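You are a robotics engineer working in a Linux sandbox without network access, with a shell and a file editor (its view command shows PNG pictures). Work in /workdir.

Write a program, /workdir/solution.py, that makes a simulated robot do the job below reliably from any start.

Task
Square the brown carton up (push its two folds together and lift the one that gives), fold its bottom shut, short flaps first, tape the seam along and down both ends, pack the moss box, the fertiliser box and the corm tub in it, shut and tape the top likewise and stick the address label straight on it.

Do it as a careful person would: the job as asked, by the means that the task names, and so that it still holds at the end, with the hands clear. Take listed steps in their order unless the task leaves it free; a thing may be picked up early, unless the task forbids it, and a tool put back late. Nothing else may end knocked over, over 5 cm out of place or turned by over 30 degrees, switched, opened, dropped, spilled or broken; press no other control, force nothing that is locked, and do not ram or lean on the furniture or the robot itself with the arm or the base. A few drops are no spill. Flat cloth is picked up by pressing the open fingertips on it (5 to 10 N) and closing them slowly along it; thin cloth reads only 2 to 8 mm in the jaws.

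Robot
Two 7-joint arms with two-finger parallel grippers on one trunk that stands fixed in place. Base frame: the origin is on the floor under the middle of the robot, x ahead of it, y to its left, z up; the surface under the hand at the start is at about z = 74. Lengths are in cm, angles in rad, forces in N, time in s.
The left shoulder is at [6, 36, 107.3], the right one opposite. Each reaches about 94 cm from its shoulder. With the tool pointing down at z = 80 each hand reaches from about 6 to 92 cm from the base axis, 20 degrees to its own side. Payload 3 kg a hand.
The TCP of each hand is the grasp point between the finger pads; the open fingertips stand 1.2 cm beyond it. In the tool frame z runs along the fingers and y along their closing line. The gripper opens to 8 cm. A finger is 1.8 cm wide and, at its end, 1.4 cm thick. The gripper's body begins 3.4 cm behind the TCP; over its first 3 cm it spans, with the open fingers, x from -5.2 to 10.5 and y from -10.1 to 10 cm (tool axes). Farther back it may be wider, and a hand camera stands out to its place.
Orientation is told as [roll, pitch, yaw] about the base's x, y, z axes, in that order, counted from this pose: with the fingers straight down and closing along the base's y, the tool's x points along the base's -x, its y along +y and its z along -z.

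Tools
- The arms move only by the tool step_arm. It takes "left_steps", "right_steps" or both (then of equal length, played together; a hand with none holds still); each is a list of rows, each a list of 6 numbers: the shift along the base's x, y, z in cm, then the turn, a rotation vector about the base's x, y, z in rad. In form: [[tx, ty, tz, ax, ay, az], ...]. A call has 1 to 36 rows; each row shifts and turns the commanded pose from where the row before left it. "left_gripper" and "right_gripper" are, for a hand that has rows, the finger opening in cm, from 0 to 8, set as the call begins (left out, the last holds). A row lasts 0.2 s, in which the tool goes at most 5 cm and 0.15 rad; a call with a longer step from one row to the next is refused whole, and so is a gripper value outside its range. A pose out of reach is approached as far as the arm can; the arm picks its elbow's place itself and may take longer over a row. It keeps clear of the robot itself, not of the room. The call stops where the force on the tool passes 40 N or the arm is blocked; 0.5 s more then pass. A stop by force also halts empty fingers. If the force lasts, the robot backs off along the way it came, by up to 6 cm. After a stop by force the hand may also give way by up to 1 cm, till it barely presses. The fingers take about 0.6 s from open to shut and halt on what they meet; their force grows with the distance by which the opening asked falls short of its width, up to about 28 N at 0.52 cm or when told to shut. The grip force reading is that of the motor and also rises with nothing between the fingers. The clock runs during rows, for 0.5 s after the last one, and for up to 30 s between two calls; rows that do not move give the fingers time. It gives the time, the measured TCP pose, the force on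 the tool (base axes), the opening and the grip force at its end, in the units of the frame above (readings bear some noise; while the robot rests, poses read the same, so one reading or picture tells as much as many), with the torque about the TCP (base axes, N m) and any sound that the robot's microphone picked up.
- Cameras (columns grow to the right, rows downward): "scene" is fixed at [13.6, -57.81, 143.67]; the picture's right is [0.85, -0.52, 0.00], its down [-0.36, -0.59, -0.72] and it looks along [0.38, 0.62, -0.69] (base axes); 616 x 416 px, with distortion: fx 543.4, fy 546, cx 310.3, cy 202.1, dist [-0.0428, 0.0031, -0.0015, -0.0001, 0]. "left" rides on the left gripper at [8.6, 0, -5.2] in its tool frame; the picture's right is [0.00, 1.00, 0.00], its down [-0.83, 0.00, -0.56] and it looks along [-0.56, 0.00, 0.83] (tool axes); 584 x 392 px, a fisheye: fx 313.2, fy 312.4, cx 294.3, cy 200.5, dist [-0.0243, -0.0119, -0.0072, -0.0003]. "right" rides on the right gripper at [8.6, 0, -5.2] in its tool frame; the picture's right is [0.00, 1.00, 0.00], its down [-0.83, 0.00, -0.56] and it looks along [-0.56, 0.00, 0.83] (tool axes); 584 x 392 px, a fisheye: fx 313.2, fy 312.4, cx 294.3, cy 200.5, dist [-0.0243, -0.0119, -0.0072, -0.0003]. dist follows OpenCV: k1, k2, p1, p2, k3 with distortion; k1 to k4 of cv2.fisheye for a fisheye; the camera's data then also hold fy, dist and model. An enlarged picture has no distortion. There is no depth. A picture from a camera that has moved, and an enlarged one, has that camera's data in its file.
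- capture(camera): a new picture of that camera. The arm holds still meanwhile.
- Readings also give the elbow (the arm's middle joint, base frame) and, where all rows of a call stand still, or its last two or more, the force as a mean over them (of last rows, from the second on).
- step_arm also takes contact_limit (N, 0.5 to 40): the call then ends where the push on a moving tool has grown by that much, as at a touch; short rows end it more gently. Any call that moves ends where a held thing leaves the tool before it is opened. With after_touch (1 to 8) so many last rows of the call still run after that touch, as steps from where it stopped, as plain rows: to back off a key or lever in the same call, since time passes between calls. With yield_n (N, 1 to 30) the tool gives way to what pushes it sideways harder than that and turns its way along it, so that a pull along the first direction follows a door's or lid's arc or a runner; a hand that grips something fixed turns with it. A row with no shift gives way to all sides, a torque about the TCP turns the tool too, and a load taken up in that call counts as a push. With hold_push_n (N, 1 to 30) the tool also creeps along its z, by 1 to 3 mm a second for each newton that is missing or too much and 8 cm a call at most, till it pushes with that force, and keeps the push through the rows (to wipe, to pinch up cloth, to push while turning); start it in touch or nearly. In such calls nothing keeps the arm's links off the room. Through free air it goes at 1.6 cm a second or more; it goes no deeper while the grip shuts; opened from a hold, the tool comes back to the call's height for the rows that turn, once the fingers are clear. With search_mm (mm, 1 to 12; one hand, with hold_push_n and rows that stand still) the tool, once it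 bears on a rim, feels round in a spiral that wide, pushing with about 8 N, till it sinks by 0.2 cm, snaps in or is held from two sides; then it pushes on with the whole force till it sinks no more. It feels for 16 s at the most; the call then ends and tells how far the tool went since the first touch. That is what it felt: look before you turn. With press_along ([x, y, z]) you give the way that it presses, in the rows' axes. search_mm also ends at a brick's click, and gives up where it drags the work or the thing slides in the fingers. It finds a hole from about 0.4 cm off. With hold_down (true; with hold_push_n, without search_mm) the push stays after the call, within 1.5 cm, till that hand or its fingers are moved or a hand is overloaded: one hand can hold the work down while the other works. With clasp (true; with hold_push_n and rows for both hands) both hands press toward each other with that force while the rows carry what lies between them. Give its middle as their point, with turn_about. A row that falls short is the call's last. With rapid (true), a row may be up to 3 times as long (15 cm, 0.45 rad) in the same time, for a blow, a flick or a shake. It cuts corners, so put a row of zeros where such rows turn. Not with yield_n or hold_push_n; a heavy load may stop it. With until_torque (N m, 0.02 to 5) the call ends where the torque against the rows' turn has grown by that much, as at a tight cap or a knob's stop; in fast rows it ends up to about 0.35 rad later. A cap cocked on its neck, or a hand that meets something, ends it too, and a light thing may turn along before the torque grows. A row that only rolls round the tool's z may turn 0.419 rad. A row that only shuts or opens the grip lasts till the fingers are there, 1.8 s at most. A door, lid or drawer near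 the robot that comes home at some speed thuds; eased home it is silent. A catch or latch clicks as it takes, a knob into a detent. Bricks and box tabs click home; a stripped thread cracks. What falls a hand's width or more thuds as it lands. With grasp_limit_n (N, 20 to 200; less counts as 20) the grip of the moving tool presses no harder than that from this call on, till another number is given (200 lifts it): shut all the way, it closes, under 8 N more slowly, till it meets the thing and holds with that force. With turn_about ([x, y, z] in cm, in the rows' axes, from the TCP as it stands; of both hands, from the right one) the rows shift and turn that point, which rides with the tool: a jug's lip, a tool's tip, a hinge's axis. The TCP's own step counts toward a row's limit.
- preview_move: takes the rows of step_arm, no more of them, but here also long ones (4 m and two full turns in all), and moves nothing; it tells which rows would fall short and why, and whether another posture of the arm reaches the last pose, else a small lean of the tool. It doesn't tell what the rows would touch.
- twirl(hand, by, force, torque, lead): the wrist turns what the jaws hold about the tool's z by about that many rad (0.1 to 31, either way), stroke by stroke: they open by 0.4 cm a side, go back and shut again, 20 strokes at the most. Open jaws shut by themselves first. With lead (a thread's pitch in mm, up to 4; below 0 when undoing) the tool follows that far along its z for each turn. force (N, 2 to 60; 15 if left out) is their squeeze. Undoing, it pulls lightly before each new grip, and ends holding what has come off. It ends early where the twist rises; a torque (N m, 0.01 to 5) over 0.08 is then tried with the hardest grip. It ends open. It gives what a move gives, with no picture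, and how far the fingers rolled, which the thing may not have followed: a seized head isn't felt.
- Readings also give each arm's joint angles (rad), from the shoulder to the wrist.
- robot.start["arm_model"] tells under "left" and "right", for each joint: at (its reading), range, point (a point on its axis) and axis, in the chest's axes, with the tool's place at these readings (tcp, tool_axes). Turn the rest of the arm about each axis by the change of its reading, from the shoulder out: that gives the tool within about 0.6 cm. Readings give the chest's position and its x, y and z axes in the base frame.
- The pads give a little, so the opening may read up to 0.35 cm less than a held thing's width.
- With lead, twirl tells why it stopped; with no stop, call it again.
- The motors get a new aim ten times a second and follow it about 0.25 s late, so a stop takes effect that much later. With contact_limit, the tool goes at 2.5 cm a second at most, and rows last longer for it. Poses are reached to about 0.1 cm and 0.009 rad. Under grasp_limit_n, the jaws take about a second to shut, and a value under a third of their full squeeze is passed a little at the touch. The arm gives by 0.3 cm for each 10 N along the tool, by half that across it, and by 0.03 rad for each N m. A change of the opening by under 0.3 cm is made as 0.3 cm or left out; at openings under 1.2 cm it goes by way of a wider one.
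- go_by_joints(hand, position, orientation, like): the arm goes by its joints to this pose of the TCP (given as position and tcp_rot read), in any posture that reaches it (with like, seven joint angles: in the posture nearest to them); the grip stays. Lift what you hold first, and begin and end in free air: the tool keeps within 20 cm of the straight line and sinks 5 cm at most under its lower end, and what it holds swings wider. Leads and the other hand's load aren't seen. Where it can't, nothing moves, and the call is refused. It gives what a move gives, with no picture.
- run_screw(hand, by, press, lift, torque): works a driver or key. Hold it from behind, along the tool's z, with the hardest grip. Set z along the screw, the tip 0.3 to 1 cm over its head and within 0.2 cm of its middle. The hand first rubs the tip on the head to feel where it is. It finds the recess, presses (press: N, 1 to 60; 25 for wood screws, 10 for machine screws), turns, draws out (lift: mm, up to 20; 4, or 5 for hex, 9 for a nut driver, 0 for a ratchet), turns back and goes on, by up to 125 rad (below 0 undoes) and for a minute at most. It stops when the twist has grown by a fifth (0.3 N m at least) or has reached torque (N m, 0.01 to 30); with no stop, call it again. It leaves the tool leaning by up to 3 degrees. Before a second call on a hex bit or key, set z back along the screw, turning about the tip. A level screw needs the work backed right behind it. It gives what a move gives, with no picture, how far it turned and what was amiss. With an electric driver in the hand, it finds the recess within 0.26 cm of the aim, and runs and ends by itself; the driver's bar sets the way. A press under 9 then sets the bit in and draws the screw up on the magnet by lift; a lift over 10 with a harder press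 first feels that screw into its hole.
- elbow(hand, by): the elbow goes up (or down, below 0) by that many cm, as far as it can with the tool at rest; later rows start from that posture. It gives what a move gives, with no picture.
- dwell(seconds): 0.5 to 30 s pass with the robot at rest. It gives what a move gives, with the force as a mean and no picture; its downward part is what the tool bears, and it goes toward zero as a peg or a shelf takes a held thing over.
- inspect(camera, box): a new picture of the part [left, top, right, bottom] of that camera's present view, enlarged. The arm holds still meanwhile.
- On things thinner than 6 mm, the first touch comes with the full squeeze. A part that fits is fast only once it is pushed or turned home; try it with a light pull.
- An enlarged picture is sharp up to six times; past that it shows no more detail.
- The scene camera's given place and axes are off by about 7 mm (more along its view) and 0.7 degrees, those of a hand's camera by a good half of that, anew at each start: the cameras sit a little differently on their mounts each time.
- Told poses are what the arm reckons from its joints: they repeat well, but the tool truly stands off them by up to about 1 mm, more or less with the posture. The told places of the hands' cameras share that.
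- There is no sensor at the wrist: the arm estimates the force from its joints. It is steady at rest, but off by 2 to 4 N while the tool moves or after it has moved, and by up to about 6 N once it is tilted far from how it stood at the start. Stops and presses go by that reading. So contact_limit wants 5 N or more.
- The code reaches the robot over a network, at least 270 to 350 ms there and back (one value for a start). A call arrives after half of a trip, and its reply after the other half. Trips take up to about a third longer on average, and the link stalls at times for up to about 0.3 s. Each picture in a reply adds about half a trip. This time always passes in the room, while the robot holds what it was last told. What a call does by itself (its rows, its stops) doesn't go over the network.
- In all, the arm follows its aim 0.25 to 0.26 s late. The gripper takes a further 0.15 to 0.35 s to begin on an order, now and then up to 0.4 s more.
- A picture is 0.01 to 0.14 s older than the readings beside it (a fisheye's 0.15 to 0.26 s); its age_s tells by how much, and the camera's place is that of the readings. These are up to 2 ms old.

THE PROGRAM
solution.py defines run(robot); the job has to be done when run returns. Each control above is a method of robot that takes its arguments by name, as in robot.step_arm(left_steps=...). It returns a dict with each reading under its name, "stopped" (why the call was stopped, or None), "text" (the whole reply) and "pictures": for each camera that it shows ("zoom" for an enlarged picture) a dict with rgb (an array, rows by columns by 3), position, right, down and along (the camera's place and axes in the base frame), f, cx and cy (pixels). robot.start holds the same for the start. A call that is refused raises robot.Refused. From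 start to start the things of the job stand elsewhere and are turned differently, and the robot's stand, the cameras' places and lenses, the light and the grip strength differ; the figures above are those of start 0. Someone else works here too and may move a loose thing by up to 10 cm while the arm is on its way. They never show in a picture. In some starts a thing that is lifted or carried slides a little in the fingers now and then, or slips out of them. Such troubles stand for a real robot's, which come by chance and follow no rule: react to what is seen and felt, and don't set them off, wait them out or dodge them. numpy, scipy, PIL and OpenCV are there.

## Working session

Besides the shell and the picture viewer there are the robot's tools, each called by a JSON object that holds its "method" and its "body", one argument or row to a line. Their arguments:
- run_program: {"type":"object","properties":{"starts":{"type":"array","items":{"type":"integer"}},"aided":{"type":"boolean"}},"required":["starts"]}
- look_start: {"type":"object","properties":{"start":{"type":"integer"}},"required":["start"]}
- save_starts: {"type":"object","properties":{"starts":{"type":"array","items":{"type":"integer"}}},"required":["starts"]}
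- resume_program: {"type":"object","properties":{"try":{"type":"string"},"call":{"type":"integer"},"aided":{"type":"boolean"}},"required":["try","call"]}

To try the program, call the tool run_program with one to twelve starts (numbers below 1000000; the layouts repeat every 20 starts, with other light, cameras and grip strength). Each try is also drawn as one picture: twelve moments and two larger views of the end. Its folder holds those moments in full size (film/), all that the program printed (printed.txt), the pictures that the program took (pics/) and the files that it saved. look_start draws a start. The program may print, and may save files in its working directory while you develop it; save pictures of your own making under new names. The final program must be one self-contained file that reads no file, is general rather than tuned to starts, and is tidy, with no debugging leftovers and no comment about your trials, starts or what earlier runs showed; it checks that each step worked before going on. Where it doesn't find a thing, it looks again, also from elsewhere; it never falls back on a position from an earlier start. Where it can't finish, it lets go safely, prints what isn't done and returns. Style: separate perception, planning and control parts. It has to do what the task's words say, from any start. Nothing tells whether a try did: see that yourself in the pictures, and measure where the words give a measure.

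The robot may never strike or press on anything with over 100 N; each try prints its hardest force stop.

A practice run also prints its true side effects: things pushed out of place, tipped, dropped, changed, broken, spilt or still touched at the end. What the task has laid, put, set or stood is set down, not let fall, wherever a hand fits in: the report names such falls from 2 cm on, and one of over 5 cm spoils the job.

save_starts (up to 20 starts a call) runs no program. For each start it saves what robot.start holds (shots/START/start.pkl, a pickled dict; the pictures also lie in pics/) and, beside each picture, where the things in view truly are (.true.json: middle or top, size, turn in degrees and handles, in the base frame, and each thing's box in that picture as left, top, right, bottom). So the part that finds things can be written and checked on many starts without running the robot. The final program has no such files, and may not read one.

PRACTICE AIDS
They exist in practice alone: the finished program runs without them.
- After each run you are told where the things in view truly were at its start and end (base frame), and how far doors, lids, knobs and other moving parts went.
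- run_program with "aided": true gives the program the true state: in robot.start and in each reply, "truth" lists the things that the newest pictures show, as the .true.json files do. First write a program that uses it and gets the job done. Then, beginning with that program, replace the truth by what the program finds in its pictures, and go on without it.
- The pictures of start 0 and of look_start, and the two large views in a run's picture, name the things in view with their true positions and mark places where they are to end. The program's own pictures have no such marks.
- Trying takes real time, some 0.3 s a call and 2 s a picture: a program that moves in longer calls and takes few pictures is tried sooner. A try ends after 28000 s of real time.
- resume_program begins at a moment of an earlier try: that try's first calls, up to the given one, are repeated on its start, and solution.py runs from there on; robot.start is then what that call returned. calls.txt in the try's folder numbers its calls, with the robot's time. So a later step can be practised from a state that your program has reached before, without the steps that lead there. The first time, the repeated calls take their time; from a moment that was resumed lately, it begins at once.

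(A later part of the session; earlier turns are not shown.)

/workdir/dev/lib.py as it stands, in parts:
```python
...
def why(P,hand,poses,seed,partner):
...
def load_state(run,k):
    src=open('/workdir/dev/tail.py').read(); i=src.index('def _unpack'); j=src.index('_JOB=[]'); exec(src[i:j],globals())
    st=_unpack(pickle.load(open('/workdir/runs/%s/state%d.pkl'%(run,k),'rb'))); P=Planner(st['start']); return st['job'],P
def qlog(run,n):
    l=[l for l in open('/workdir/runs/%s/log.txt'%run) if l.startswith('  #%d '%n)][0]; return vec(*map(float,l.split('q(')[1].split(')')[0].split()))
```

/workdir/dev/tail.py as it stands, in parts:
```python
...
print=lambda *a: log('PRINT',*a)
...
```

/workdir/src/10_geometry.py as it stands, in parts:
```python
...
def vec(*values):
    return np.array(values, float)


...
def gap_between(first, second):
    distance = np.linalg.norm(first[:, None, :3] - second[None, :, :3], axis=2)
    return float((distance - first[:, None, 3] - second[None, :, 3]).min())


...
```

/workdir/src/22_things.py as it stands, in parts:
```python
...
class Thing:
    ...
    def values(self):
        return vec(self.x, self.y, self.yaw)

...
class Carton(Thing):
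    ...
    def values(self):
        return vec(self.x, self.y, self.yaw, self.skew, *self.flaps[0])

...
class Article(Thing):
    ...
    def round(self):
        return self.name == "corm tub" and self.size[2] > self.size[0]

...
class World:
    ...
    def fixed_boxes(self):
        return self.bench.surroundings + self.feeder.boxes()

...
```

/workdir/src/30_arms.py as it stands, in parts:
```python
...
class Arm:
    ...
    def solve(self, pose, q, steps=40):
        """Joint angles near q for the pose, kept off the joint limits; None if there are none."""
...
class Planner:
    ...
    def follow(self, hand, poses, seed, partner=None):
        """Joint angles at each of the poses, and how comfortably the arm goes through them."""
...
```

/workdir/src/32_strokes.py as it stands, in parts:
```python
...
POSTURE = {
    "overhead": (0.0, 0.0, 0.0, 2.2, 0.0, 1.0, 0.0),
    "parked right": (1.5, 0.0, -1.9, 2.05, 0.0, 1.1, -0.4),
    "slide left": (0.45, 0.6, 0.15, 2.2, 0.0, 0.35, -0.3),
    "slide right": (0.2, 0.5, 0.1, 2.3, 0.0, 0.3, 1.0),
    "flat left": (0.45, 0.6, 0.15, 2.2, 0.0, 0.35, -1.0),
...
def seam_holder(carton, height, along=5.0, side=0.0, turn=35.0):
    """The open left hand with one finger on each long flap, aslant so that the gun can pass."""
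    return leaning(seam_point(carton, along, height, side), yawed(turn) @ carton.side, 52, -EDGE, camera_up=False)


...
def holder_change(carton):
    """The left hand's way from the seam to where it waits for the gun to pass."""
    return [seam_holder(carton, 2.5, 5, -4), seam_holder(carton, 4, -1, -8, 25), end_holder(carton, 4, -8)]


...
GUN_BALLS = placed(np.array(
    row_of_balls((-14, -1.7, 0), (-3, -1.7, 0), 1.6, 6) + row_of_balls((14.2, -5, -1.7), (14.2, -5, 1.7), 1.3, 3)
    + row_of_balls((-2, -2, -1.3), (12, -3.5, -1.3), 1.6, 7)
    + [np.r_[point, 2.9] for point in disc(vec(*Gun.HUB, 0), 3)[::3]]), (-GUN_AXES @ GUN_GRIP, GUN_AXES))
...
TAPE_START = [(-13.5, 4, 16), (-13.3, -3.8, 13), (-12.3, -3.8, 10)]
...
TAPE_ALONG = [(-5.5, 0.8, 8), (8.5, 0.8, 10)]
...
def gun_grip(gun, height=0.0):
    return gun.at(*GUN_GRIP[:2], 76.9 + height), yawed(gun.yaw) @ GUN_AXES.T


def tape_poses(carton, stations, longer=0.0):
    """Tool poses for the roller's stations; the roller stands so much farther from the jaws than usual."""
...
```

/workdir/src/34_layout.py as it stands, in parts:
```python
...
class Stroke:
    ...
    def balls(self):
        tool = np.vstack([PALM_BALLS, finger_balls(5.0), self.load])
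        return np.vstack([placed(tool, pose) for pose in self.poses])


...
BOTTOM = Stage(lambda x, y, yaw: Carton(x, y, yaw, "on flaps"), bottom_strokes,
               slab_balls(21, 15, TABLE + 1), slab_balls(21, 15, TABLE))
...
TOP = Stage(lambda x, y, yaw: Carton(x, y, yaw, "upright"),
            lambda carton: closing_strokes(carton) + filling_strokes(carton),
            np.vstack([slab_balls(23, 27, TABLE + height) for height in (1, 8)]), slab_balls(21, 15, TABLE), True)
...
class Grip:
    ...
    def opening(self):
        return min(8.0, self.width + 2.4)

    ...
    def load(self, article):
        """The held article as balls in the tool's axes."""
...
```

```bash
cd /workdir && cat > /tmp/t6.py <<'E'
exec(open('/workdir/dev/lib.py').read())
for run in [os.path.basename(d) for d in sorted(glob.glob('/workdir/runs/079*')+glob.glob('/workdir/runs/085*'))]:
    try: job,P=load_state(run,2)
    except Exception: continue
    w=job['world']; P.boxes=w.fixed_boxes(); P.load['right']=GUN_BALLS; P.opening['right']=2.2; out=[]
    for st in (BOTTOM,TOP):
        c=job['places'][st]; tr,_=P.follow('left',[seam_holder(c,9),seam_holder(c,0)],vec(*POSTURE['hold shut']))
        for h in (9,18,30):
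            q=P.arms['right'].solve(gun_grip(w.gun,h),POSTURE['overhead']); out.append(np.nan if q is None else min(gap_between(P.balls('left',a),P.balls('right',q)) for a in tr))
    print(run[-3:],vec(*out).round(0),round(c.y-w.gun.y))
job,P=load_state('085_start134',6); c=job['world'].carton; print(c.values()[:3]); P.load['right']=GUN_BALLS; P.opening['right']=2.2
tr,_=P.follow('right',tape_poses(c,TAPE_START+TAPE_ALONG[:1]),qlog('085_start134',267))
why(P,'left',[seam_holder(c,2)]+holder_change(c),qlog('085_start134',259),P.balls('right',tr[-1]))
E
python3 /tmp/t6.py; grep "#25[6-9] " runs/085_start134/log.txt | cut -c1-120; grep -B5 -A3 "left the tool" runs/085_start131/log.txt | grep "^  #" | cut -c1-100
```

```text
102 [3. 1. 1. 2. 2. 6.] 28
107 [-2. -1.  4. -2.  0.  7.] 27
108 [ 2. -1.  3.  2. -0.  5.] 28
109 [2. 4. 7. 1. 2. 7.] 32
110 [-2. -2.  4. -1.  1.  8.] 28
114 [2. 0. 4. 1. 2. 3.] 28
122 [3. 1. 1. 2. 2. 6.] 28
125 [-4. -1.  4. -4.  0.  5.] 28
127 [-4. -3.  3. -2.  0.  7.] 27
129 [2. 5. 7. 3. 4. 6.] 33
131 [-3. -2.  4. -0.  1.  6.] 28
133 [2. 3. 5. 4. 5. 7.] 32
134 [2. 0. 4. 1. 2. 3.] 28
[ 46.34 -22.39 -91.  ]
    [ 1.75  1.27 -1.06  1.06  0.1   1.3   1.7 ] room 0.38 34.6(39,7) 12.3(39,16) 10.1(45,18) 9.8(19,9) arms 4.9(12,1)
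    [ 1.89  1.29 -1.17  1.17  0.21  1.3   1.67] room 0.41 34.5(39,6) 12.2(39,16) 10.1(45,18) 5.9(19,9) arms 3.6(12,1)
    [ 2.24  1.13 -1.26  1.76  0.17  0.94  1.56] room 0.52 36.3(40,7) 13.4(39,16) 10.3(45,18) 5.3(40,9) arms 2.8(22,1)
    [ 2.36  1.   -1.28  2.08  0.07  0.55  1.44] room 0.50 34.4(40,7) 14.3(39,16) 10.6(45,18) 8.8(40,9) arms 4.6(40,1)
  #256 step take_gun:462 R(40.0 -56.0 85.8) F(2 -1 -6) o2.20
  #257 go_b travel:28 R(51.9 -58.4 112.0) F(2 1 -3) o2.20 q(-0.1 -0.3 -0.4 2.3 0.1 0.9 -0.8)
  #258 go_b travel:28 L(50.0 -15.1 102.5) F(1 -2 -1) o5.02 q(1.5 0.7 -0.7 1.3 0.1 1.4 1.5)
  #259 go_b travel:28 L(45.9 -27.6 100.3) F(3 -1 -0) o5.02 q(1.7 1.1 -1.0 1.0 -0.1 1.4 1.7)
  #196 go_b travel:28 L(57.2 -3.2 105.4) F(2 0 -5) o5.02 q(1.5 0.7 -1.1 1.5 0.2 1.4 1.5)
  #197 go_b travel:28 L(48.4 -23.7 100.3) F(-1 1 -1) o5.02 q(1.8 1.3 -1.3 1.1 0.3 1.4 1.6)
  #198 step hold_shut:433 L(48.3 -23.8 96.3) F(1 3 1) o8.00
  #199 step hold_shut:434 L(48.4 -23.8 92.3) F(2 1 6) o7.97
  #200 step hold_shut:435 L(48.2 -23.9 91.1) F(0 3 14) o8.00
  #201 go_b travel:28 R(55.7 -46.4 113.9) F(2 0 -1) o0.00 q(-0.1 -0.3 -0.2 2.2 0.1 1.0 -0.3) STOP st
  #202 step get_clear:634 L(46.7 -25.3 93.6) F(3 2 0) o8.00
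  #203 step get_clear:634 L(44.8 -26.7 101.4) F(-1 3 -3) o8.00
  #204 step get_clear:634 L(44.9 -26.8 111.4) F(2 1 -2) o8.00
```

```bash
cd /workdir && ls && wc -l src/* && cat build && cat sm
```

```text
bak
build
dev
fk
last
lg
mk
mkr
pics
pv
runs
shots
sm
solution.py
src
start0
   149 src/10_geometry.py
   181 src/20_cameras.py
   465 src/22_things.py
   248 src/30_arms.py
   244 src/32_strokes.py
   287 src/34_layout.py
   172 src/40_hands.py
   697 src/44_job.py
  2443 total
#!/usr/bin/env python3
"""./build final | ./build [last step] [run dir, step to resume from]"""
import glob,sys,base64,pickle,os
s='\n\n'.join(open(f).read().strip()+'\n' for f in sorted(glob.glob('/workdir/src/*.py')))
a=sys.argv[1:]
if a[:1]!=['final']:
    res=None
    if len(a)>1:
        raw=open('/workdir/runs/%s/state%s.pkl'%(a[1],a[2]),'rb').read(); res=base64.b64encode(raw).decode(); print('call',pickle.loads(raw)['n'])
    s+='\nPEEK=%r\nPEEK_THINGS=%r\nJOB_LINE=%d'%(os.environ.get('PEEK','').split(),[x for x in os.environ.get('THINGS','').split(',') if x],s[:s.index('# Control: the job')].count('\n')-1)
    s+='\nSTRICT=%r'%bool(os.environ.get('STRICT'))
    s+='\nLAST=%s\nRESUME=%r\n'%(a[0] if a else 99,res)+open('/workdir/dev/tail.py').read()
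if os.environ.get('EXP'): s+='\n'+open(os.environ['EXP']).read()
open('/workdir/solution.py','w').write(s)
compile(s,'solution.py','exec')
import subprocess
os.makedirs('/tmp/smoke',exist_ok=True)
subprocess.run(['python3','-c',"""
import runpy,pickle
class Done(BaseException): pass
class R:
    class Refused(Exception): pass
    start=pickle.load(open('/workdir/shots/0/start.pkl','rb'))
    def __getattr__(s,n):
        def f(**k): raise Done
        return f
try: runpy.run_path('/workdir/solution.py')['run'](R()); print('SMOKE: no call', open('log.txt').read()[-600:])
except Done: print('smoke ok')
"""],cwd='/tmp/smoke')
#!/bin/bash
# ./sm run... : summary
for r in "$@"; do for d in /workdir/runs/$r*; do echo "== $(basename $d) none:$(grep -c 'FIT.*None v' $d/log.txt) $(grep 'TAPE' $d/log.txt | sed 's/  TAPE down//; s/ \[\]/;/; s/ off//' | tr '\n' ' ')"; grep -E "TROUBLE|CRASH|PRINT|Error" $d/log.txt | sed 's/PRINT Trouble while trying to/T:/; s/a move was stopped: stopped//; s/PRINT //' | cut -c1-${W:-110} | uniq -c | cut -c7-; done; done
```

```bash
cd /workdir && cat src/44_job.py
```

```text
# ======================================================================================
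# Control: the job
# ======================================================================================

UNKNOWN_BENCH = [upright_box(60, -10, 0, 80, 200, 17), upright_box(98, -10, 0, 50, 200, 27)]


class Job:
    """The steps of the job. Each looks before it acts, checks its result and raises Trouble if that is wrong."""

    def __init__(self, robot):
        self.hands = Hands(robot)
        self.planner = self.hands.planner
        self.eyes = Eyes(self.hands)
        self.world = None
        self.places = {}
        self.surveys = 0
        self.views = []
        self.states = []
        self.held = self.lost = self.gun_home = None
        self.gun_longer = 0.0

    def note(self, **changes):
        self.world = replace(self.world, **changes)
        self.planner.boxes = self.world.boxes()

    def travel(self, hand, posture, *poses):
        self.hands.travel(hand, list(poses), POSTURE[posture])

    def travel_both(self, postures, *pairs):
        for k, hand in enumerate(HANDS):
            self.travel(hand, postures[k], *[pair[k] for pair in pairs])

    def park(self, *hands):
        for hand in hands:
            self.hands.park(hand, self.world.carton.y)

    # ---------------------------------------------------------------------------- looking

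    def survey(self):
        self.planner.boxes = UNKNOWN_BENCH
        offset = 4 * self.surveys * heading(140 * self.surveys)
        self.surveys += 1
        self.world = find_world(self.eyes.survey(offset))
        self.note()

    def views_round(self, target, facing, azimuths, elevation=58, distance=38):
        """Views of the target by both hands, from so many degrees to either side of the way it is faced."""
        views = []
        self.park("right")
        for hand, sign in (("left", -1), ("right", 1)):
            views += self.eyes.look(hand, *[viewpoint(target, facing + sign * azimuth, elevation, distance)
                                            for azimuth in azimuths])
            self.park(hand)
        for view in views:
            view.hide([box.widened() for box in self.world.gun.boxes()])
        return views

    def look_at_flat(self):
        flat = self.world.carton
        for azimuths, distance in (((35,), 42), ((10, 70), 48)):
            views = self.views_round(flat.at(0, 0, TABLE), 0, azimuths, 62, distance)
            seen = fit_outline(views, "card", [flat], 28) or find_flat_carton(views)
            if seen:
                self.note(carton=seen)
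                return seen
        raise Trouble("the flat carton was not found")

    def look_at_carton(self, *guesses):
        """Finds the carton in one of the guessed states; till then the hands keep clear of the first."""
        self.note(carton=guesses[0])
        for azimuths, distance in (((95, 35), 38), ((70, 10), 45)):
            self.views = self.views_round(guesses[0].middle, guesses[0].yaw + 90, azimuths, distance=distance)
            seen = find_carton(self.views, guesses)
            if seen:
                self.note(carton=seen)
                return seen
        raise Trouble("the carton was not found as it should be")

    # ---------------------------------------------------------------------------- the goods

    def look_for_article(self, last):
        """Looks where the article was, then ever farther round that place; more views then tell how it rests."""
        for offset, azimuth in ((0 * X, -20), (0 * X, -90), (-8 * X + 8 * Y, 20), (8 * X - 8 * Y, -40), (-10 * X - 10 * Y, 0)):
            views = self.eyes.look("left", viewpoint(last.at(0, 0, TABLE) + offset, azimuth, 62, 40))
            seen = views and find_article(views, last.name, True, near=last.values(), within=25.0, bench=self.world.bench)
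            if seen:
                views += self.eyes.look("left", *[viewpoint(seen.at(0, 0, TABLE), side, 50, 32) for side in (50, -70)])
                seen = find_article(views, last.name, True, near=seen.values(), within=5.0) or seen
                self.note(goods={**self.world.goods, last.name: seen})
                return
        raise Trouble("the %s was not found" % last.name)

    def reach_for(self, grips):
        """Brings the left hand to 9 cm short of the first of the grips that it can reach."""
        for grip in grips[:12]:
            with suppress(NoWay):
                self.travel("left", "overhead", backed(grip.pose, 9), grip.pose)
                return grip
        raise Trouble("no grip can be reached")

    def close_in(self, name, pitches):
        """Lowers the open jaws round an article, by another grip if the hand lands on something."""
        hands, failed = self.hands, []
        for _ in range(8):
            article = self.world.goods[name]
            ranked = rank_grips(article, self.world.boxes(without=article), pitches)
            grip = self.reach_for([grip for _, grip in ranked if not any(map(grip.resembles, failed))])
            seen = fit_outline(self.eyes.look("left"), GOODS[name][0], [article], 9, PRINTED)
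            if seen is None:
                self.look_for_article(article)
                failed += [grip] * self.world.goods[name].near(article, 1.0, 360)
                continue
            self.note(goods={**self.world.goods, name: seen})
            if seen.near(article, 1.0, 8):
                turn = yawed(seen.yaw - article.yaw)
                grip.pose = seen.at(0, 0, 0) + turn @ (grip.pose[0] - article.at(0, 0, 0)), turn @ grip.pose[1]
                hands.go("left", backed(grip.pose, 4), step=2, grip=grip.opening)
                if not hands.go("left", grip.pose, step=0.5, contact_limit=9):
                    return seen, grip
                hands.go("left", backed(grip.pose, 9), step=1.5)
                failed.append(grip)
        raise Trouble("the jaws could not be set round the %s" % name)

    def take(self, name, pitches=(0, 20, 35)):
        """Picks an article up with the left hand; gives it and the grip."""
        hands = self.hands
        self.park("right")
        article, grip = self.close_in(name, pitches)
        hands.grip("left", 0, grasp_limit_n=20)
        if abs(hands.opening("left") - grip.width) > 0.6:
            hands.grip("left", grip.opening)
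            self.lost = article
            raise Trouble("the %s is not in the jaws" % name)
        self.note(goods={key: thing for key, thing in self.world.goods.items() if key != name})
        self.held, self.planner.load["left"] = (article, grip), grip.load(article)
        hands.go("left", backed(grip.pose, 2), step=0.7)
        hands.go("left", backed(grip.pose, 9), step=2.5)
        return article, grip

    def let_go_of(self, grip):
        if self.hands.opening("left") < grip.width - 0.6:
            raise Trouble("the load has left the jaws")
        self.hands.grip("left", min(8.0, grip.width + 1.2))
        self.held, self.planner.load["left"] = None, NO_LOAD

    def set_down(self, article, grip):
        """Puts the held article on the table as given."""
        ranked = rank_grips(article, self.world.boxes(), (grip.pitch,))
        pose = self.reach_for([option for _, option in ranked if option.width == grip.width]).pose
        self.hands.go("left", backed(pose, 1.5), step=2)
        self.hands.go("left", backed(pose, 0.05), step=0.3, contact_limit=8)
        self.let_go_of(grip)
        self.note(goods={**self.world.goods, article.name: article})
        self.hands.go("left", backed(pose, 9), step=2)

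    def make_room(self, occupied):
        """Sets aside the goods that are in the way of the occupied balls."""
        for name, article in list(self.world.goods.items()):
            if gap_to_boxes(occupied, [article.boxes()[0].widened()]) < GOODS_GAP:
                spot = free_spot(self.planner, self.world, article, occupied)
                if spot is not article:
                    self.set_down(spot, self.take(name)[1])

    # ---------------------------------------------------------------------------- squaring

    def lay_out(self):
        """Chooses the places to work in and clears them."""
        self.planner.boxes = self.world.fixed_boxes()
        for stage in (BOTTOM, TURNING, TOP):
            self.places[stage] = choose_work_place(self.planner, self.world, stage)
        track = choose_squaring_track(self.planner, self.world)
        self.places[SQUARING] = FlatCarton(*track[-1])
        self.note()
        self.make_room(np.vstack([*at_places(DRAG_BALLS, track)] + [stage.occupied(place) for stage, place in self.places.items()]))

    def place_flat(self):
        goal = self.places[SQUARING]
        for _ in range(3):
            flat = self.look_at_flat()
            if flat.near(goal, 1.5, 5):
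                return flat
            self.slide([FlatCarton(*place) for place in drag_track(self.world, goal.values())[0]])
        raise Trouble("the flat carton could not be slid into place")

    def still_there(self, flat):
        seen = fit_outline(self.eyes.look("left") + self.eyes.look("right"), "card", [flat], 28, whole=0.1)
        return seen is not None and seen.near(flat, 1.0, 4)

    def slide(self, track):
        hands = self.hands
        self.travel_both(("slide left", "slide right"), drag_pair(track[0], 9), drag_pair(track[0], 0), drag_pair(track[-1], 0))
        if not self.still_there(track[0]):
            return
        hands.both(drag_pair(track[0], 1.5), step=2, grip=5)
        hands.both(drag_pair(track[0], 0.6), step=0.3)
        unloaded = [hands.force(hand)[2] for hand in HANDS]
        hands.both(drag_pair(track[0], -0.15), step=0.15)
        lifts = [np.clip((hands.force(hand)[2] - zero - 10) / 33, -0.3, 0.3) for hand, zero in zip(HANDS, unloaded)]
        pressed = [[shifted(pose, lift * Z) for pose, lift in zip(drag_pair(flat, -0.15), lifts)] for flat in track]
        hands.both(pressed[0], pressed[0], step=0.15)
        hands.both(*pressed[1:], step=1.0, turn=0.05)
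        hands.both(drag_pair(track[-1], 9), step=2)
        self.note(carton=track[-1])

    def square(self):
        if isinstance(self.world.carton, FlatCarton):
            for _ in range(3):
                flat = self.place_flat()
                self.travel_both(("flat left", "flat right"), fold_pair(flat, 1, 9), fold_pair(flat, 1, 0.25),
                                 opening_pairs(flat, 33)[-1])
                if self.still_there(flat):
                    break
            self.states = [squared(flat), flat]
            self.open_out(flat)
        if abs(self.world.carton.skew) > 15:
            raise Trouble("the carton has sprung back")

    def open_out(self, flat):
        """Pushes the folds together, lifts the right one and swings the walls past square, since they spring back."""
        hands = self.hands
        hands.both(fold_pair(flat, 1, 2), step=2, grip=3)
        hands.both(fold_pair(flat, 1, 0.25), fold_pair(flat, 0.2, 0.25), step=0.3)
        if not hands.go("right", fold_lift(flat, 30, 0.9), step=0.15, contact_limit=6):
            raise Trouble("the folds were not where they were seen")
        span = 30 + (hands.aim["right"][0] - fold_lift(flat, 30, 0.9)[0]) @ flat.along
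        pairs = opening_pairs(flat, span)
        hands.both(pairs[0], step=0.2)
        hands.both(pairs[1], step=0.3)
        if (hands.force("right") - hands.force("left")) @ flat.along < 12:
            raise Trouble("the fingers slid off the fold")
        for pair in pairs[2:]:
            hands.both(pair, step=0.5, turn=0.06)
        self.note(carton=squared(flat))
        hands.go("right", wall_arc(flat, span, 79, 0.6), step=0.2)
        hands.go("left", *[shifted(pairs[-1][0], up * Z - back * flat.along) for back, up in ((1, 1), (5, 20), (14, 25))], step=2)
        hands.go("right", *[wall_arc(flat, span, *at) for at in ((90, 0.55), (100, 0.55), (110, 0.3), (120, 0), (128, -0.1))], step=1)
        hands.go("right", wall_arc(flat, span, 138, -0.15), step=0.15, contact_limit=8)
        hands.go("right", *[wall_arc(flat, span, angle, -0.15) for angle in (130, 120, 110, 100, 90)], step=1)
        hands.go("right", *[shifted(hands.aim["right"], out * flat.along + up * Z) for out, up in ((1, 1), (3, 14))], step=1.5)
        self.look_at_carton(squared(flat))

    # ---------------------------------------------------------------------------- turning

    def stand(self, goal):
        """Takes the lying carton by a flap and stands it up at the goal."""
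        hands, lying = self.hands, self.world.carton
        if lying.stance != "lying":
            return
        self.states = [goal, replace(goal, x=lying.x, y=lying.y), lying]
        aim = replace(goal, yaw=goal.yaw - lying.skew)
        grip, way = stand_pose(lying, aim, 0), [stand_pose(lying, aim, k / 9, min(3, k)) for k in range(1, 10)]
        self.travel("left", "stand up", shifted(backed(grip, 6), 8 * Z), grip, *way[2::3])
        hands.go("left", backed(grip, 6), backed(grip, 3), step=2, grip=3)
        if hands.go("left", grip, step=0.5, contact_limit=9):
            raise Trouble("the fingers met the flap's edge")
        hands.grip("left", 0, grasp_limit_n=200)
        hands.go("left", *way, step=1.5, turn=0.08)
        hands.go("left", stand_pose(aim, aim, 1, 0.6), step=1)
        hands.go("left", stand_pose(aim, aim, 1, 0.05), step=0.2)
        hands.grip("left", 3)
        hands.go("left", backed(hands.aim["left"], 4), step=1.5)
        with suppress(Trouble):
            hands.go("left", backed(hands.aim["left"], 6), step=2)
        if self.look_at_carton(*self.states).stance == "lying":
            raise Trouble("the carton does not stand")

    def carton_in_place(self):
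        """The standing carton, after both hands have taken it back to its place if it had strayed too far."""
        hands, carton = self.hands, self.world.carton
        if carton.stance == "lying":
            raise Trouble("the carton has fallen over")
        stage = TOP if carton.stance == "upright" else BOTTOM
        goal = self.places[stage]
        goal = replace(carton, x=goal.x, y=goal.y, yaw=goal.yaw)
        if carton.near(goal, 0.8, 3) or not worth_moving(self.planner, self.world, stage, goal):
            return carton
        self.states = [goal, carton]
        self.travel_both(("end left", "end right"), carry_pair(carton, 13.5, 9), carry_pair(carton, 10), carry_pair(goal, 10))
        hands.both(carry_pair(carton, 12.5), step=2, grip=5)
        hands.both(carry_pair(carton, 11), step=1)
        hands.both(carry_pair(carton, 9.85), carry_pair(carton, 9.85, 1.2), step=0.2)
        hands.both(*[carry_pair(blend(carton, goal, k / 4), 9.85, 1.2) for k in range(1, 5)], step=0.7, turn=0.05)
        hands.both(carry_pair(goal, 9.85), carry_pair(goal, 11), step=0.2)
        hands.both(carry_pair(goal, 12.5), carry_pair(goal, 13.5, 9), step=2)
        return self.look_at_carton(*self.states)

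    def stand_on_flaps(self):
        self.stand(self.places[BOTTOM])
< truncated lines 290-396 >
....grip("right", 4.6)
            hands.go("right", short_flap_holder(carton, -1.4), step=0.3)

    def fold_long_flaps(self):
        """Folds both long flaps over the short ones and creases them, so that they stay half shut."""
        if min(self.world.carton.flaps[0][2:]) > 36:
            return
        hands, carton = self.hands, self.carton_in_place()
        self.states = [carton, carton.with_flaps(90, 90, CREASED[2], carton.flaps[0][3]), carton.with_flaps(*CREASED)]
        near, far = [min(angle, 0) for angle in carton.flaps[0][2:]]
        start = near_flap_pose(carton, near - 16)
        near_way = [near_flap_pose(carton, angle) for angle in (near / 2, 0, 20, 45, 70, 94)]
        far_way = [far_flap_pose(carton, angle) for angle in (far, far * 2 / 3, far / 3, 0, 20, 45, 70, 97)]
        self.travel("left", "near side", shifted(backed(start, 4), 3 * Z), *near_way[1::2])
        self.travel("right", "far side", short_flap_holder(carton, 12), short_flap_holder(carton, 0), far_way[0])
        self.hold_short_flaps()
        hands.go("left", start, step=1.5, grip=5)
        hands.go("left", *near_way, step=0.5)
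        hands.go("left", shifted(near_way[-1], -0.65 * Z), step=0.2)
        if carton.stance == "on flaps":
            hands.grip("right", 3)
        hands.go("right", short_flap_holder(carton, 3, 3.3), short_flap_holder(carton, 9, 4), step=1)
        outside = shifted(far_way[0], 2 * carton.side)
        hands.go("right", shifted(outside, 7 * Z), step=2, grip=5)
        hands.go("right", outside, step=1)
        hands.go("right", *far_way, step=0.5)
        hands.wait(6)
        hands.both(*[(near_flap_pose(carton, angle), far_flap_pose(carton, angle)) for angle in (70, 45, 20)], step=0.7)
        hands.both((shifted(near_flap_pose(carton, -10), 7 * Z), shifted(far_flap_pose(carton, 0), 12 * Z)), step=1.5)
        if min(self.look_at_carton(carton.with_flaps(*CREASED), carton).flaps[0][2:]) < 36:
            raise Trouble("the long flaps have sprung back")

    # ---------------------------------------------------------------------------- taping

    def hold_shut(self, carton):
        """The left hand presses both long flaps down at once."""
        hands = self.hands
        self.travel("left", "hold shut", seam_holder(carton, 9), seam_holder(carton, 0))
        hands.go("left", seam_holder(carton, 5), step=1.5, grip=8)
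        hands.go("left", seam_holder(carton, 0.6), step=0.3)
        hands.go("left", seam_holder(carton, -0.9), step=0.2)
        self.note(carton=carton.with_flaps(*SHUT))

    def take_gun(self):
        hands = self.hands
        for turn, distance in ((30, 30), (-10, 38), (30, 30), (60, 44)):
            views = self.eyes.look("right", viewpoint(self.world.gun.at(-3, 0, 77), self.world.gun.yaw + turn, 65, distance))
            gun = views and find_gun(views, self.world.gun)
            if not gun:
                continue
            self.note(gun=gun)
            self.travel("right", "overhead", gun_grip(gun, 9), gun_grip(gun))
            seen = fit_outline(self.eyes.look("right"), "green", [gun], 20, whole=0.2)
            if seen and seen.near(gun, 0.8, 4):
                break
        else:
            raise Trouble("the tape gun was not found")
        hands.go("right", gun_grip(gun, 3), step=2, grip=4.5)
        if hands.go("right", gun_grip(gun), step=0.4, contact_limit=9):
            raise Trouble("the fingers landed on the tape gun")
        hands.grip("right", 0)
        if abs(hands.opening("right") - GUN_WIDTH) > 0.25:
            raise Trouble("the tape gun is not in the jaws")
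        self.gun_home = self.gun_home or gun
        self.note(gun=None)
        self.planner.load["right"] = GUN_BALLS
        hands.go("right", gun_grip(gun, 3), step=0.5)
        hands.go("right", gun_grip(gun, 9), step=2)

    def put_gun_back(self):
        hands, gun = self.hands, self.gun_home
        self.travel("right", "overhead", gun_grip(gun, 9), gun_grip(gun))
        if not hands.go("right", gun_grip(gun, 1), step=0.5, contact_limit=12):
            hands.go("right", gun_grip(gun, -0.05), step=0.2, contact_limit=12)
        hands.grip("right", 4.5)
        self.planner.load["right"] = NO_LOAD
        self.note(gun=gun)
        hands.go("right", gun_grip(gun, 9), step=2)

    def roll(self, carton, stations, **options):
        self.hands.go("right", *tape_poses(carton, stations, self.gun_longer), **options)
        if abs(self.hands.opening("right") - GUN_WIDTH) > 0.3:
            raise Trouble("the tape gun has slipped in the jaws")

    def anchor_tape(self, carton):
        """Rolls the gun up the left wall, pressing harder each time, till the tape is heard to come off the roll."""
        for deeper, lean in ((0, 10), (0.4, 10), (0.4, 15), (0.9, 6)):
            stations = [(along + deeper, height, lean) for along, height, _ in TAPE_UP]
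            self.roll(carton, TAPE_START[2:], step=1)
            self.hands.sounds.clear()
            self.roll(carton, stations, step=0.3)
            if "rip" in self.hands.sounds:
                return
            self.roll(carton, [(TAPE_START[2][0], *stations[-1][1:])], step=1)
        self.roll(carton, TAPE_START[::-1], step=2)
        raise Trouble("the tape does not stick to the carton")

    def start_tape(self, carton):
        """Sticks the tape to the left wall and draws it onto the top, where the roller's push is set by feel."""
        self.gun_longer = 0.0
        self.travel("right", "tape", *tape_poses(carton, TAPE_START + TAPE_ALONG[:1]))
        self.roll(carton, TAPE_START[1:2], step=2)
        unloaded = self.hands.force("right")[2]
        self.anchor_tape(carton)
        self.roll(carton, TAPE_CORNER, step=0.3)
        for _ in range(3):
            excess = self.hands.force("right")[2] - unloaded - 11
            if abs(excess) < 3.5:
                break
            self.gun_longer += excess / 25
            self.roll(carton, TAPE_CORNER[-1:], step=0.15)
        self.roll(carton, TAPE_ALONG[:1], step=0.3)

    def finish_tape(self, carton):
        """Rolls the gun down the right wall, pressing harder each time, till tape is heard to come off the roll."""
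        for deeper in (0, 0.45, 0.9):
            self.roll(carton, TAPE_DOWN[:1], step=0.6)
            self.hands.sounds.clear()
            self.roll(carton, [(along - deeper, *rest) for along, *rest in TAPE_DOWN[1:]], step=0.3)
            if "rip" in self.hands.sounds:
                return

    def end_tape(self, carton):
        """The left hand moves behind the gun, which rolls on along the seam and down the right wall and cuts."""
        hands = self.hands
        hands.go("left", seam_holder(carton, 2), step=0.6)
        hands.go("left", *holder_change(carton), step=2)
        self.roll(carton, TAPE_ALONG[1:], step=0.6)
        hands.go("left", end_holder(carton, 2), step=1.5)
        hands.go("left", end_holder(carton, -0.8), step=0.3)
        self.roll(carton, TAPE_OVER, step=0.3, turn=0.04)
        self.finish_tape(carton)
        hands.sounds.clear()
        for station in TAPE_CUT:
            self.roll(carton, [station], step=0.5, turn=0.04)
            if "snap" in hands.sounds:
                break
        self.roll(carton, TAPE_AWAY, step=0.6)
        hands.go("left", end_holder(carton, 2), end_holder(carton, 10, -6), step=1.5)
        if "snap" not in hands.sounds:
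            print("The tape was not heard to be cut.")

    def tape(self):
        carton = self.world.carton
        if carton.flaps[0] == SHUT and not untaped_parts(carton, self.views):
            return
        carton = self.carton_in_place()
        self.states = [carton]
        self.take_gun()
        self.travel("right", "overhead", (vec(52, carton.y - 36, 112), self.hands.aim["right"][1]))
        self.hold_shut(carton)
        self.start_tape(carton)
        self.states = [carton.with_flaps(*CREASED), carton.with_flaps(*SHUT)]
        self.end_tape(carton)
        self.park("left")
        self.put_gun_back()
        carton = self.look_at_carton(*self.states[::-1])
        bare = untaped_parts(carton, self.views) if min(carton.flaps[0]) > 80 else ["the seam"]
        if bare:
            raise Trouble("there is no tape on " + " and ".join(bare))

    # ---------------------------------------------------------------------------- the label

    def take_label(self):
        """The lower finger lifts the label's end before the jaws shut, so that it cannot jam between them."""
        hands, label = self.hands, self.world.feeder.label()
        views = self.eyes.look("left", viewpoint(label.at(0, 0, label.z), label.yaw, 48, 22))
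        label = find_label(views, label)
        if label is None:
            raise Trouble("the label was not found")
        grip = label_grip(label)
        self.travel("left", "take label", shifted(grip, 3 * Z - 6 * label.along), grip)
        hands.go("left", shifted(grip, -1.3 * Z - 3 * label.along), step=1, grip=3)
        hands.go("left", shifted(grip, -1.3 * Z), grip, step=0.4)
        hands.grip("left", 0, grasp_limit_n=200)
        for _ in range(2):
            if hands.opening("left") > 0.3:
                hands.grip("left", 2.5)
                hands.grip("left", 0)
        hands.go("left", shifted(grip, 1.5 * (Z - label.along)), step=0.3)
        hands.go("left", *[shifted(grip, up * Z - back * label.along) for back, up in ((4, 5), (8, 12))], step=0.8)
        self.planner.load["left"] = LABEL_BALLS

    def stick_label(self):
        if self.planner.load["left"] is not LABEL_BALLS:
            self.carton_in_place()
            self.take_label()
        hands, spot = self.hands, label_spot(self.world.carton)
        self.travel("left", "lay label", label_lay(spot, 10), label_lay(spot))
        self.travel("right", "press label", label_press(spot, 9, 9), label_press(spot, 2.9, 0))
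        hands.go("left", label_lay(spot, 3), step=1.5)
        hands.go("left", label_lay(spot, 0.1), step=0.25)
        hands.go("right", label_press(spot, 2.9, 2), step=1, grip=2.5)
        hands.go("right", label_press(spot, 2.9, -0.5), step=0.25)
        hands.grip("left", 1.5)
        self.planner.load["left"] = NO_LOAD
        hands.go("left", backed(label_lay(spot, 0.1), 3), step=0.3)
        hands.go("left", backed(label_lay(spot, 0.1), 18), step=2)
        hands.go("right", label_press(spot, 2.9, 2), step=0.7)
        for along in (0.0, -2.9):
            hands.go("right", label_press(spot, along, 1.5, 12), step=1.5)
            hands.go("right", label_press(spot, along, -0.45, 12), step=0.25)
            hands.go("right", label_press(spot, along, 1.5, 12), step=0.7)
        hands.go("right", label_press(spot, 6, 14, 12), step=2)
        carton = self.look_at_carton(self.world.carton)
        label = find_label(self.views, label_spot(carton))
        if label is None:
            raise Trouble("the label is not seen on the carton")
        if abs(wrap(label.yaw - carton.yaw, 180)) > 8:
            print("The label is not straight.")

    # ---------------------------------------------------------------------------- after trouble

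    def free_right_hand(self):
        if self.world and self.world.gun is None:
            if self.hands.opening("right") > GUN_WIDTH - 0.6:
                self.put_gun_back()
            else:
                x, y, _ = self.hands.aim["right"][0]
                self.planner.load["right"] = NO_LOAD
                self.note(gun=replace(self.gun_home, x=x, y=y))

    def free_left_hand(self):
        if self.held:
            article, grip = self.held
            if self.hands.opening("left") > grip.width - 0.6:
                self.set_down(article, grip)
            else:
                x, y, _ = self.hands.aim["left"][0]
                self.lost, self.held, self.planner.load["left"] = replace(article, x=x, y=y), None, NO_LOAD
                self.hands.grip("left", 8)

    def get_clear(self):
        """Takes the hands off the work and puts down what they hold, as far as that goes."""
        for hand, free in (("right", self.free_right_hand), ("left", self.free_left_hand)):
            self.hands.aim[hand] = self.hands.pose(hand)
            with suppress(Trouble):
                if self.planner.load[hand] is NO_LOAD and self.hands.opening(hand) < 2.4:
                    self.hands.grip(hand, 3)
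            self.hands.withdraw(hand)
            with suppress(Trouble):
                free()

    def take_stock(self):
        """Finds the carton in one of the states that the step may have left it in, and whatever was dropped."""
        self.free_right_hand()
        self.free_left_hand()
        if self.states and isinstance(self.states[0], Carton):
            self.look_at_carton(*self.states)
        if self.lost:
            packing = isinstance(self.world.carton, Carton)
            if not (packing and self.is_packed(self.lost.name)):
                self.look_for_article(self.lost)
            self.lost = None

    def attempt(self, name, step, tries=4):
        """Runs the step till it has worked; tells whether it has."""
        self.states = [self.world.carton] if self.world else []
        for count in range(tries):
            try:
                if count:
                    self.take_stock()
                step()
                return True
            except Trouble as trouble:
                print("Trouble while trying to %s: %s." % (name, trouble))
                self.get_clear()
        return False

    def leave(self):
        """Ends with open hands that are clear of everything."""
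        for hand in HANDS if self.world else ():
            with suppress(Trouble):
                self.park(hand)
                if self.planner.load[hand] is NO_LOAD:
                    self.hands.grip(hand, 8)

    def steps(self):
        return [("look the bench over", self.survey),
                ("make room", self.lay_out),
                ("square the carton", self.square),
                ("stand it bottom up", self.stand_on_flaps),
                ("fold the bottom's short flaps", self.fold_short_flaps),
                ("fold the bottom's long flaps", self.fold_long_flaps),
                ("tape the bottom", self.tape),
                ("lay the carton down", self.lay_down),
                ("stand it upright", self.stand_upright),
                ("spread the top's long flaps", self.spread_flaps),
                *[("pack the " + name, partial(self.pack, name)) for name in GOODS],
                ("fold the top's short flaps", self.fold_short_flaps),
                ("fold the top's long flaps", self.fold_long_flaps),
                ("tape the top", self.tape),
                ("stick the label on", self.stick_label)]


def run(robot):
    job = Job(robot)
    steps = job.steps()
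    while steps and job.attempt(*steps[0]):
        steps.pop(0)
    job.leave()
    print("Not done: %s." % "; ".join(name for name, _ in steps) if steps else "The job is done.")
```

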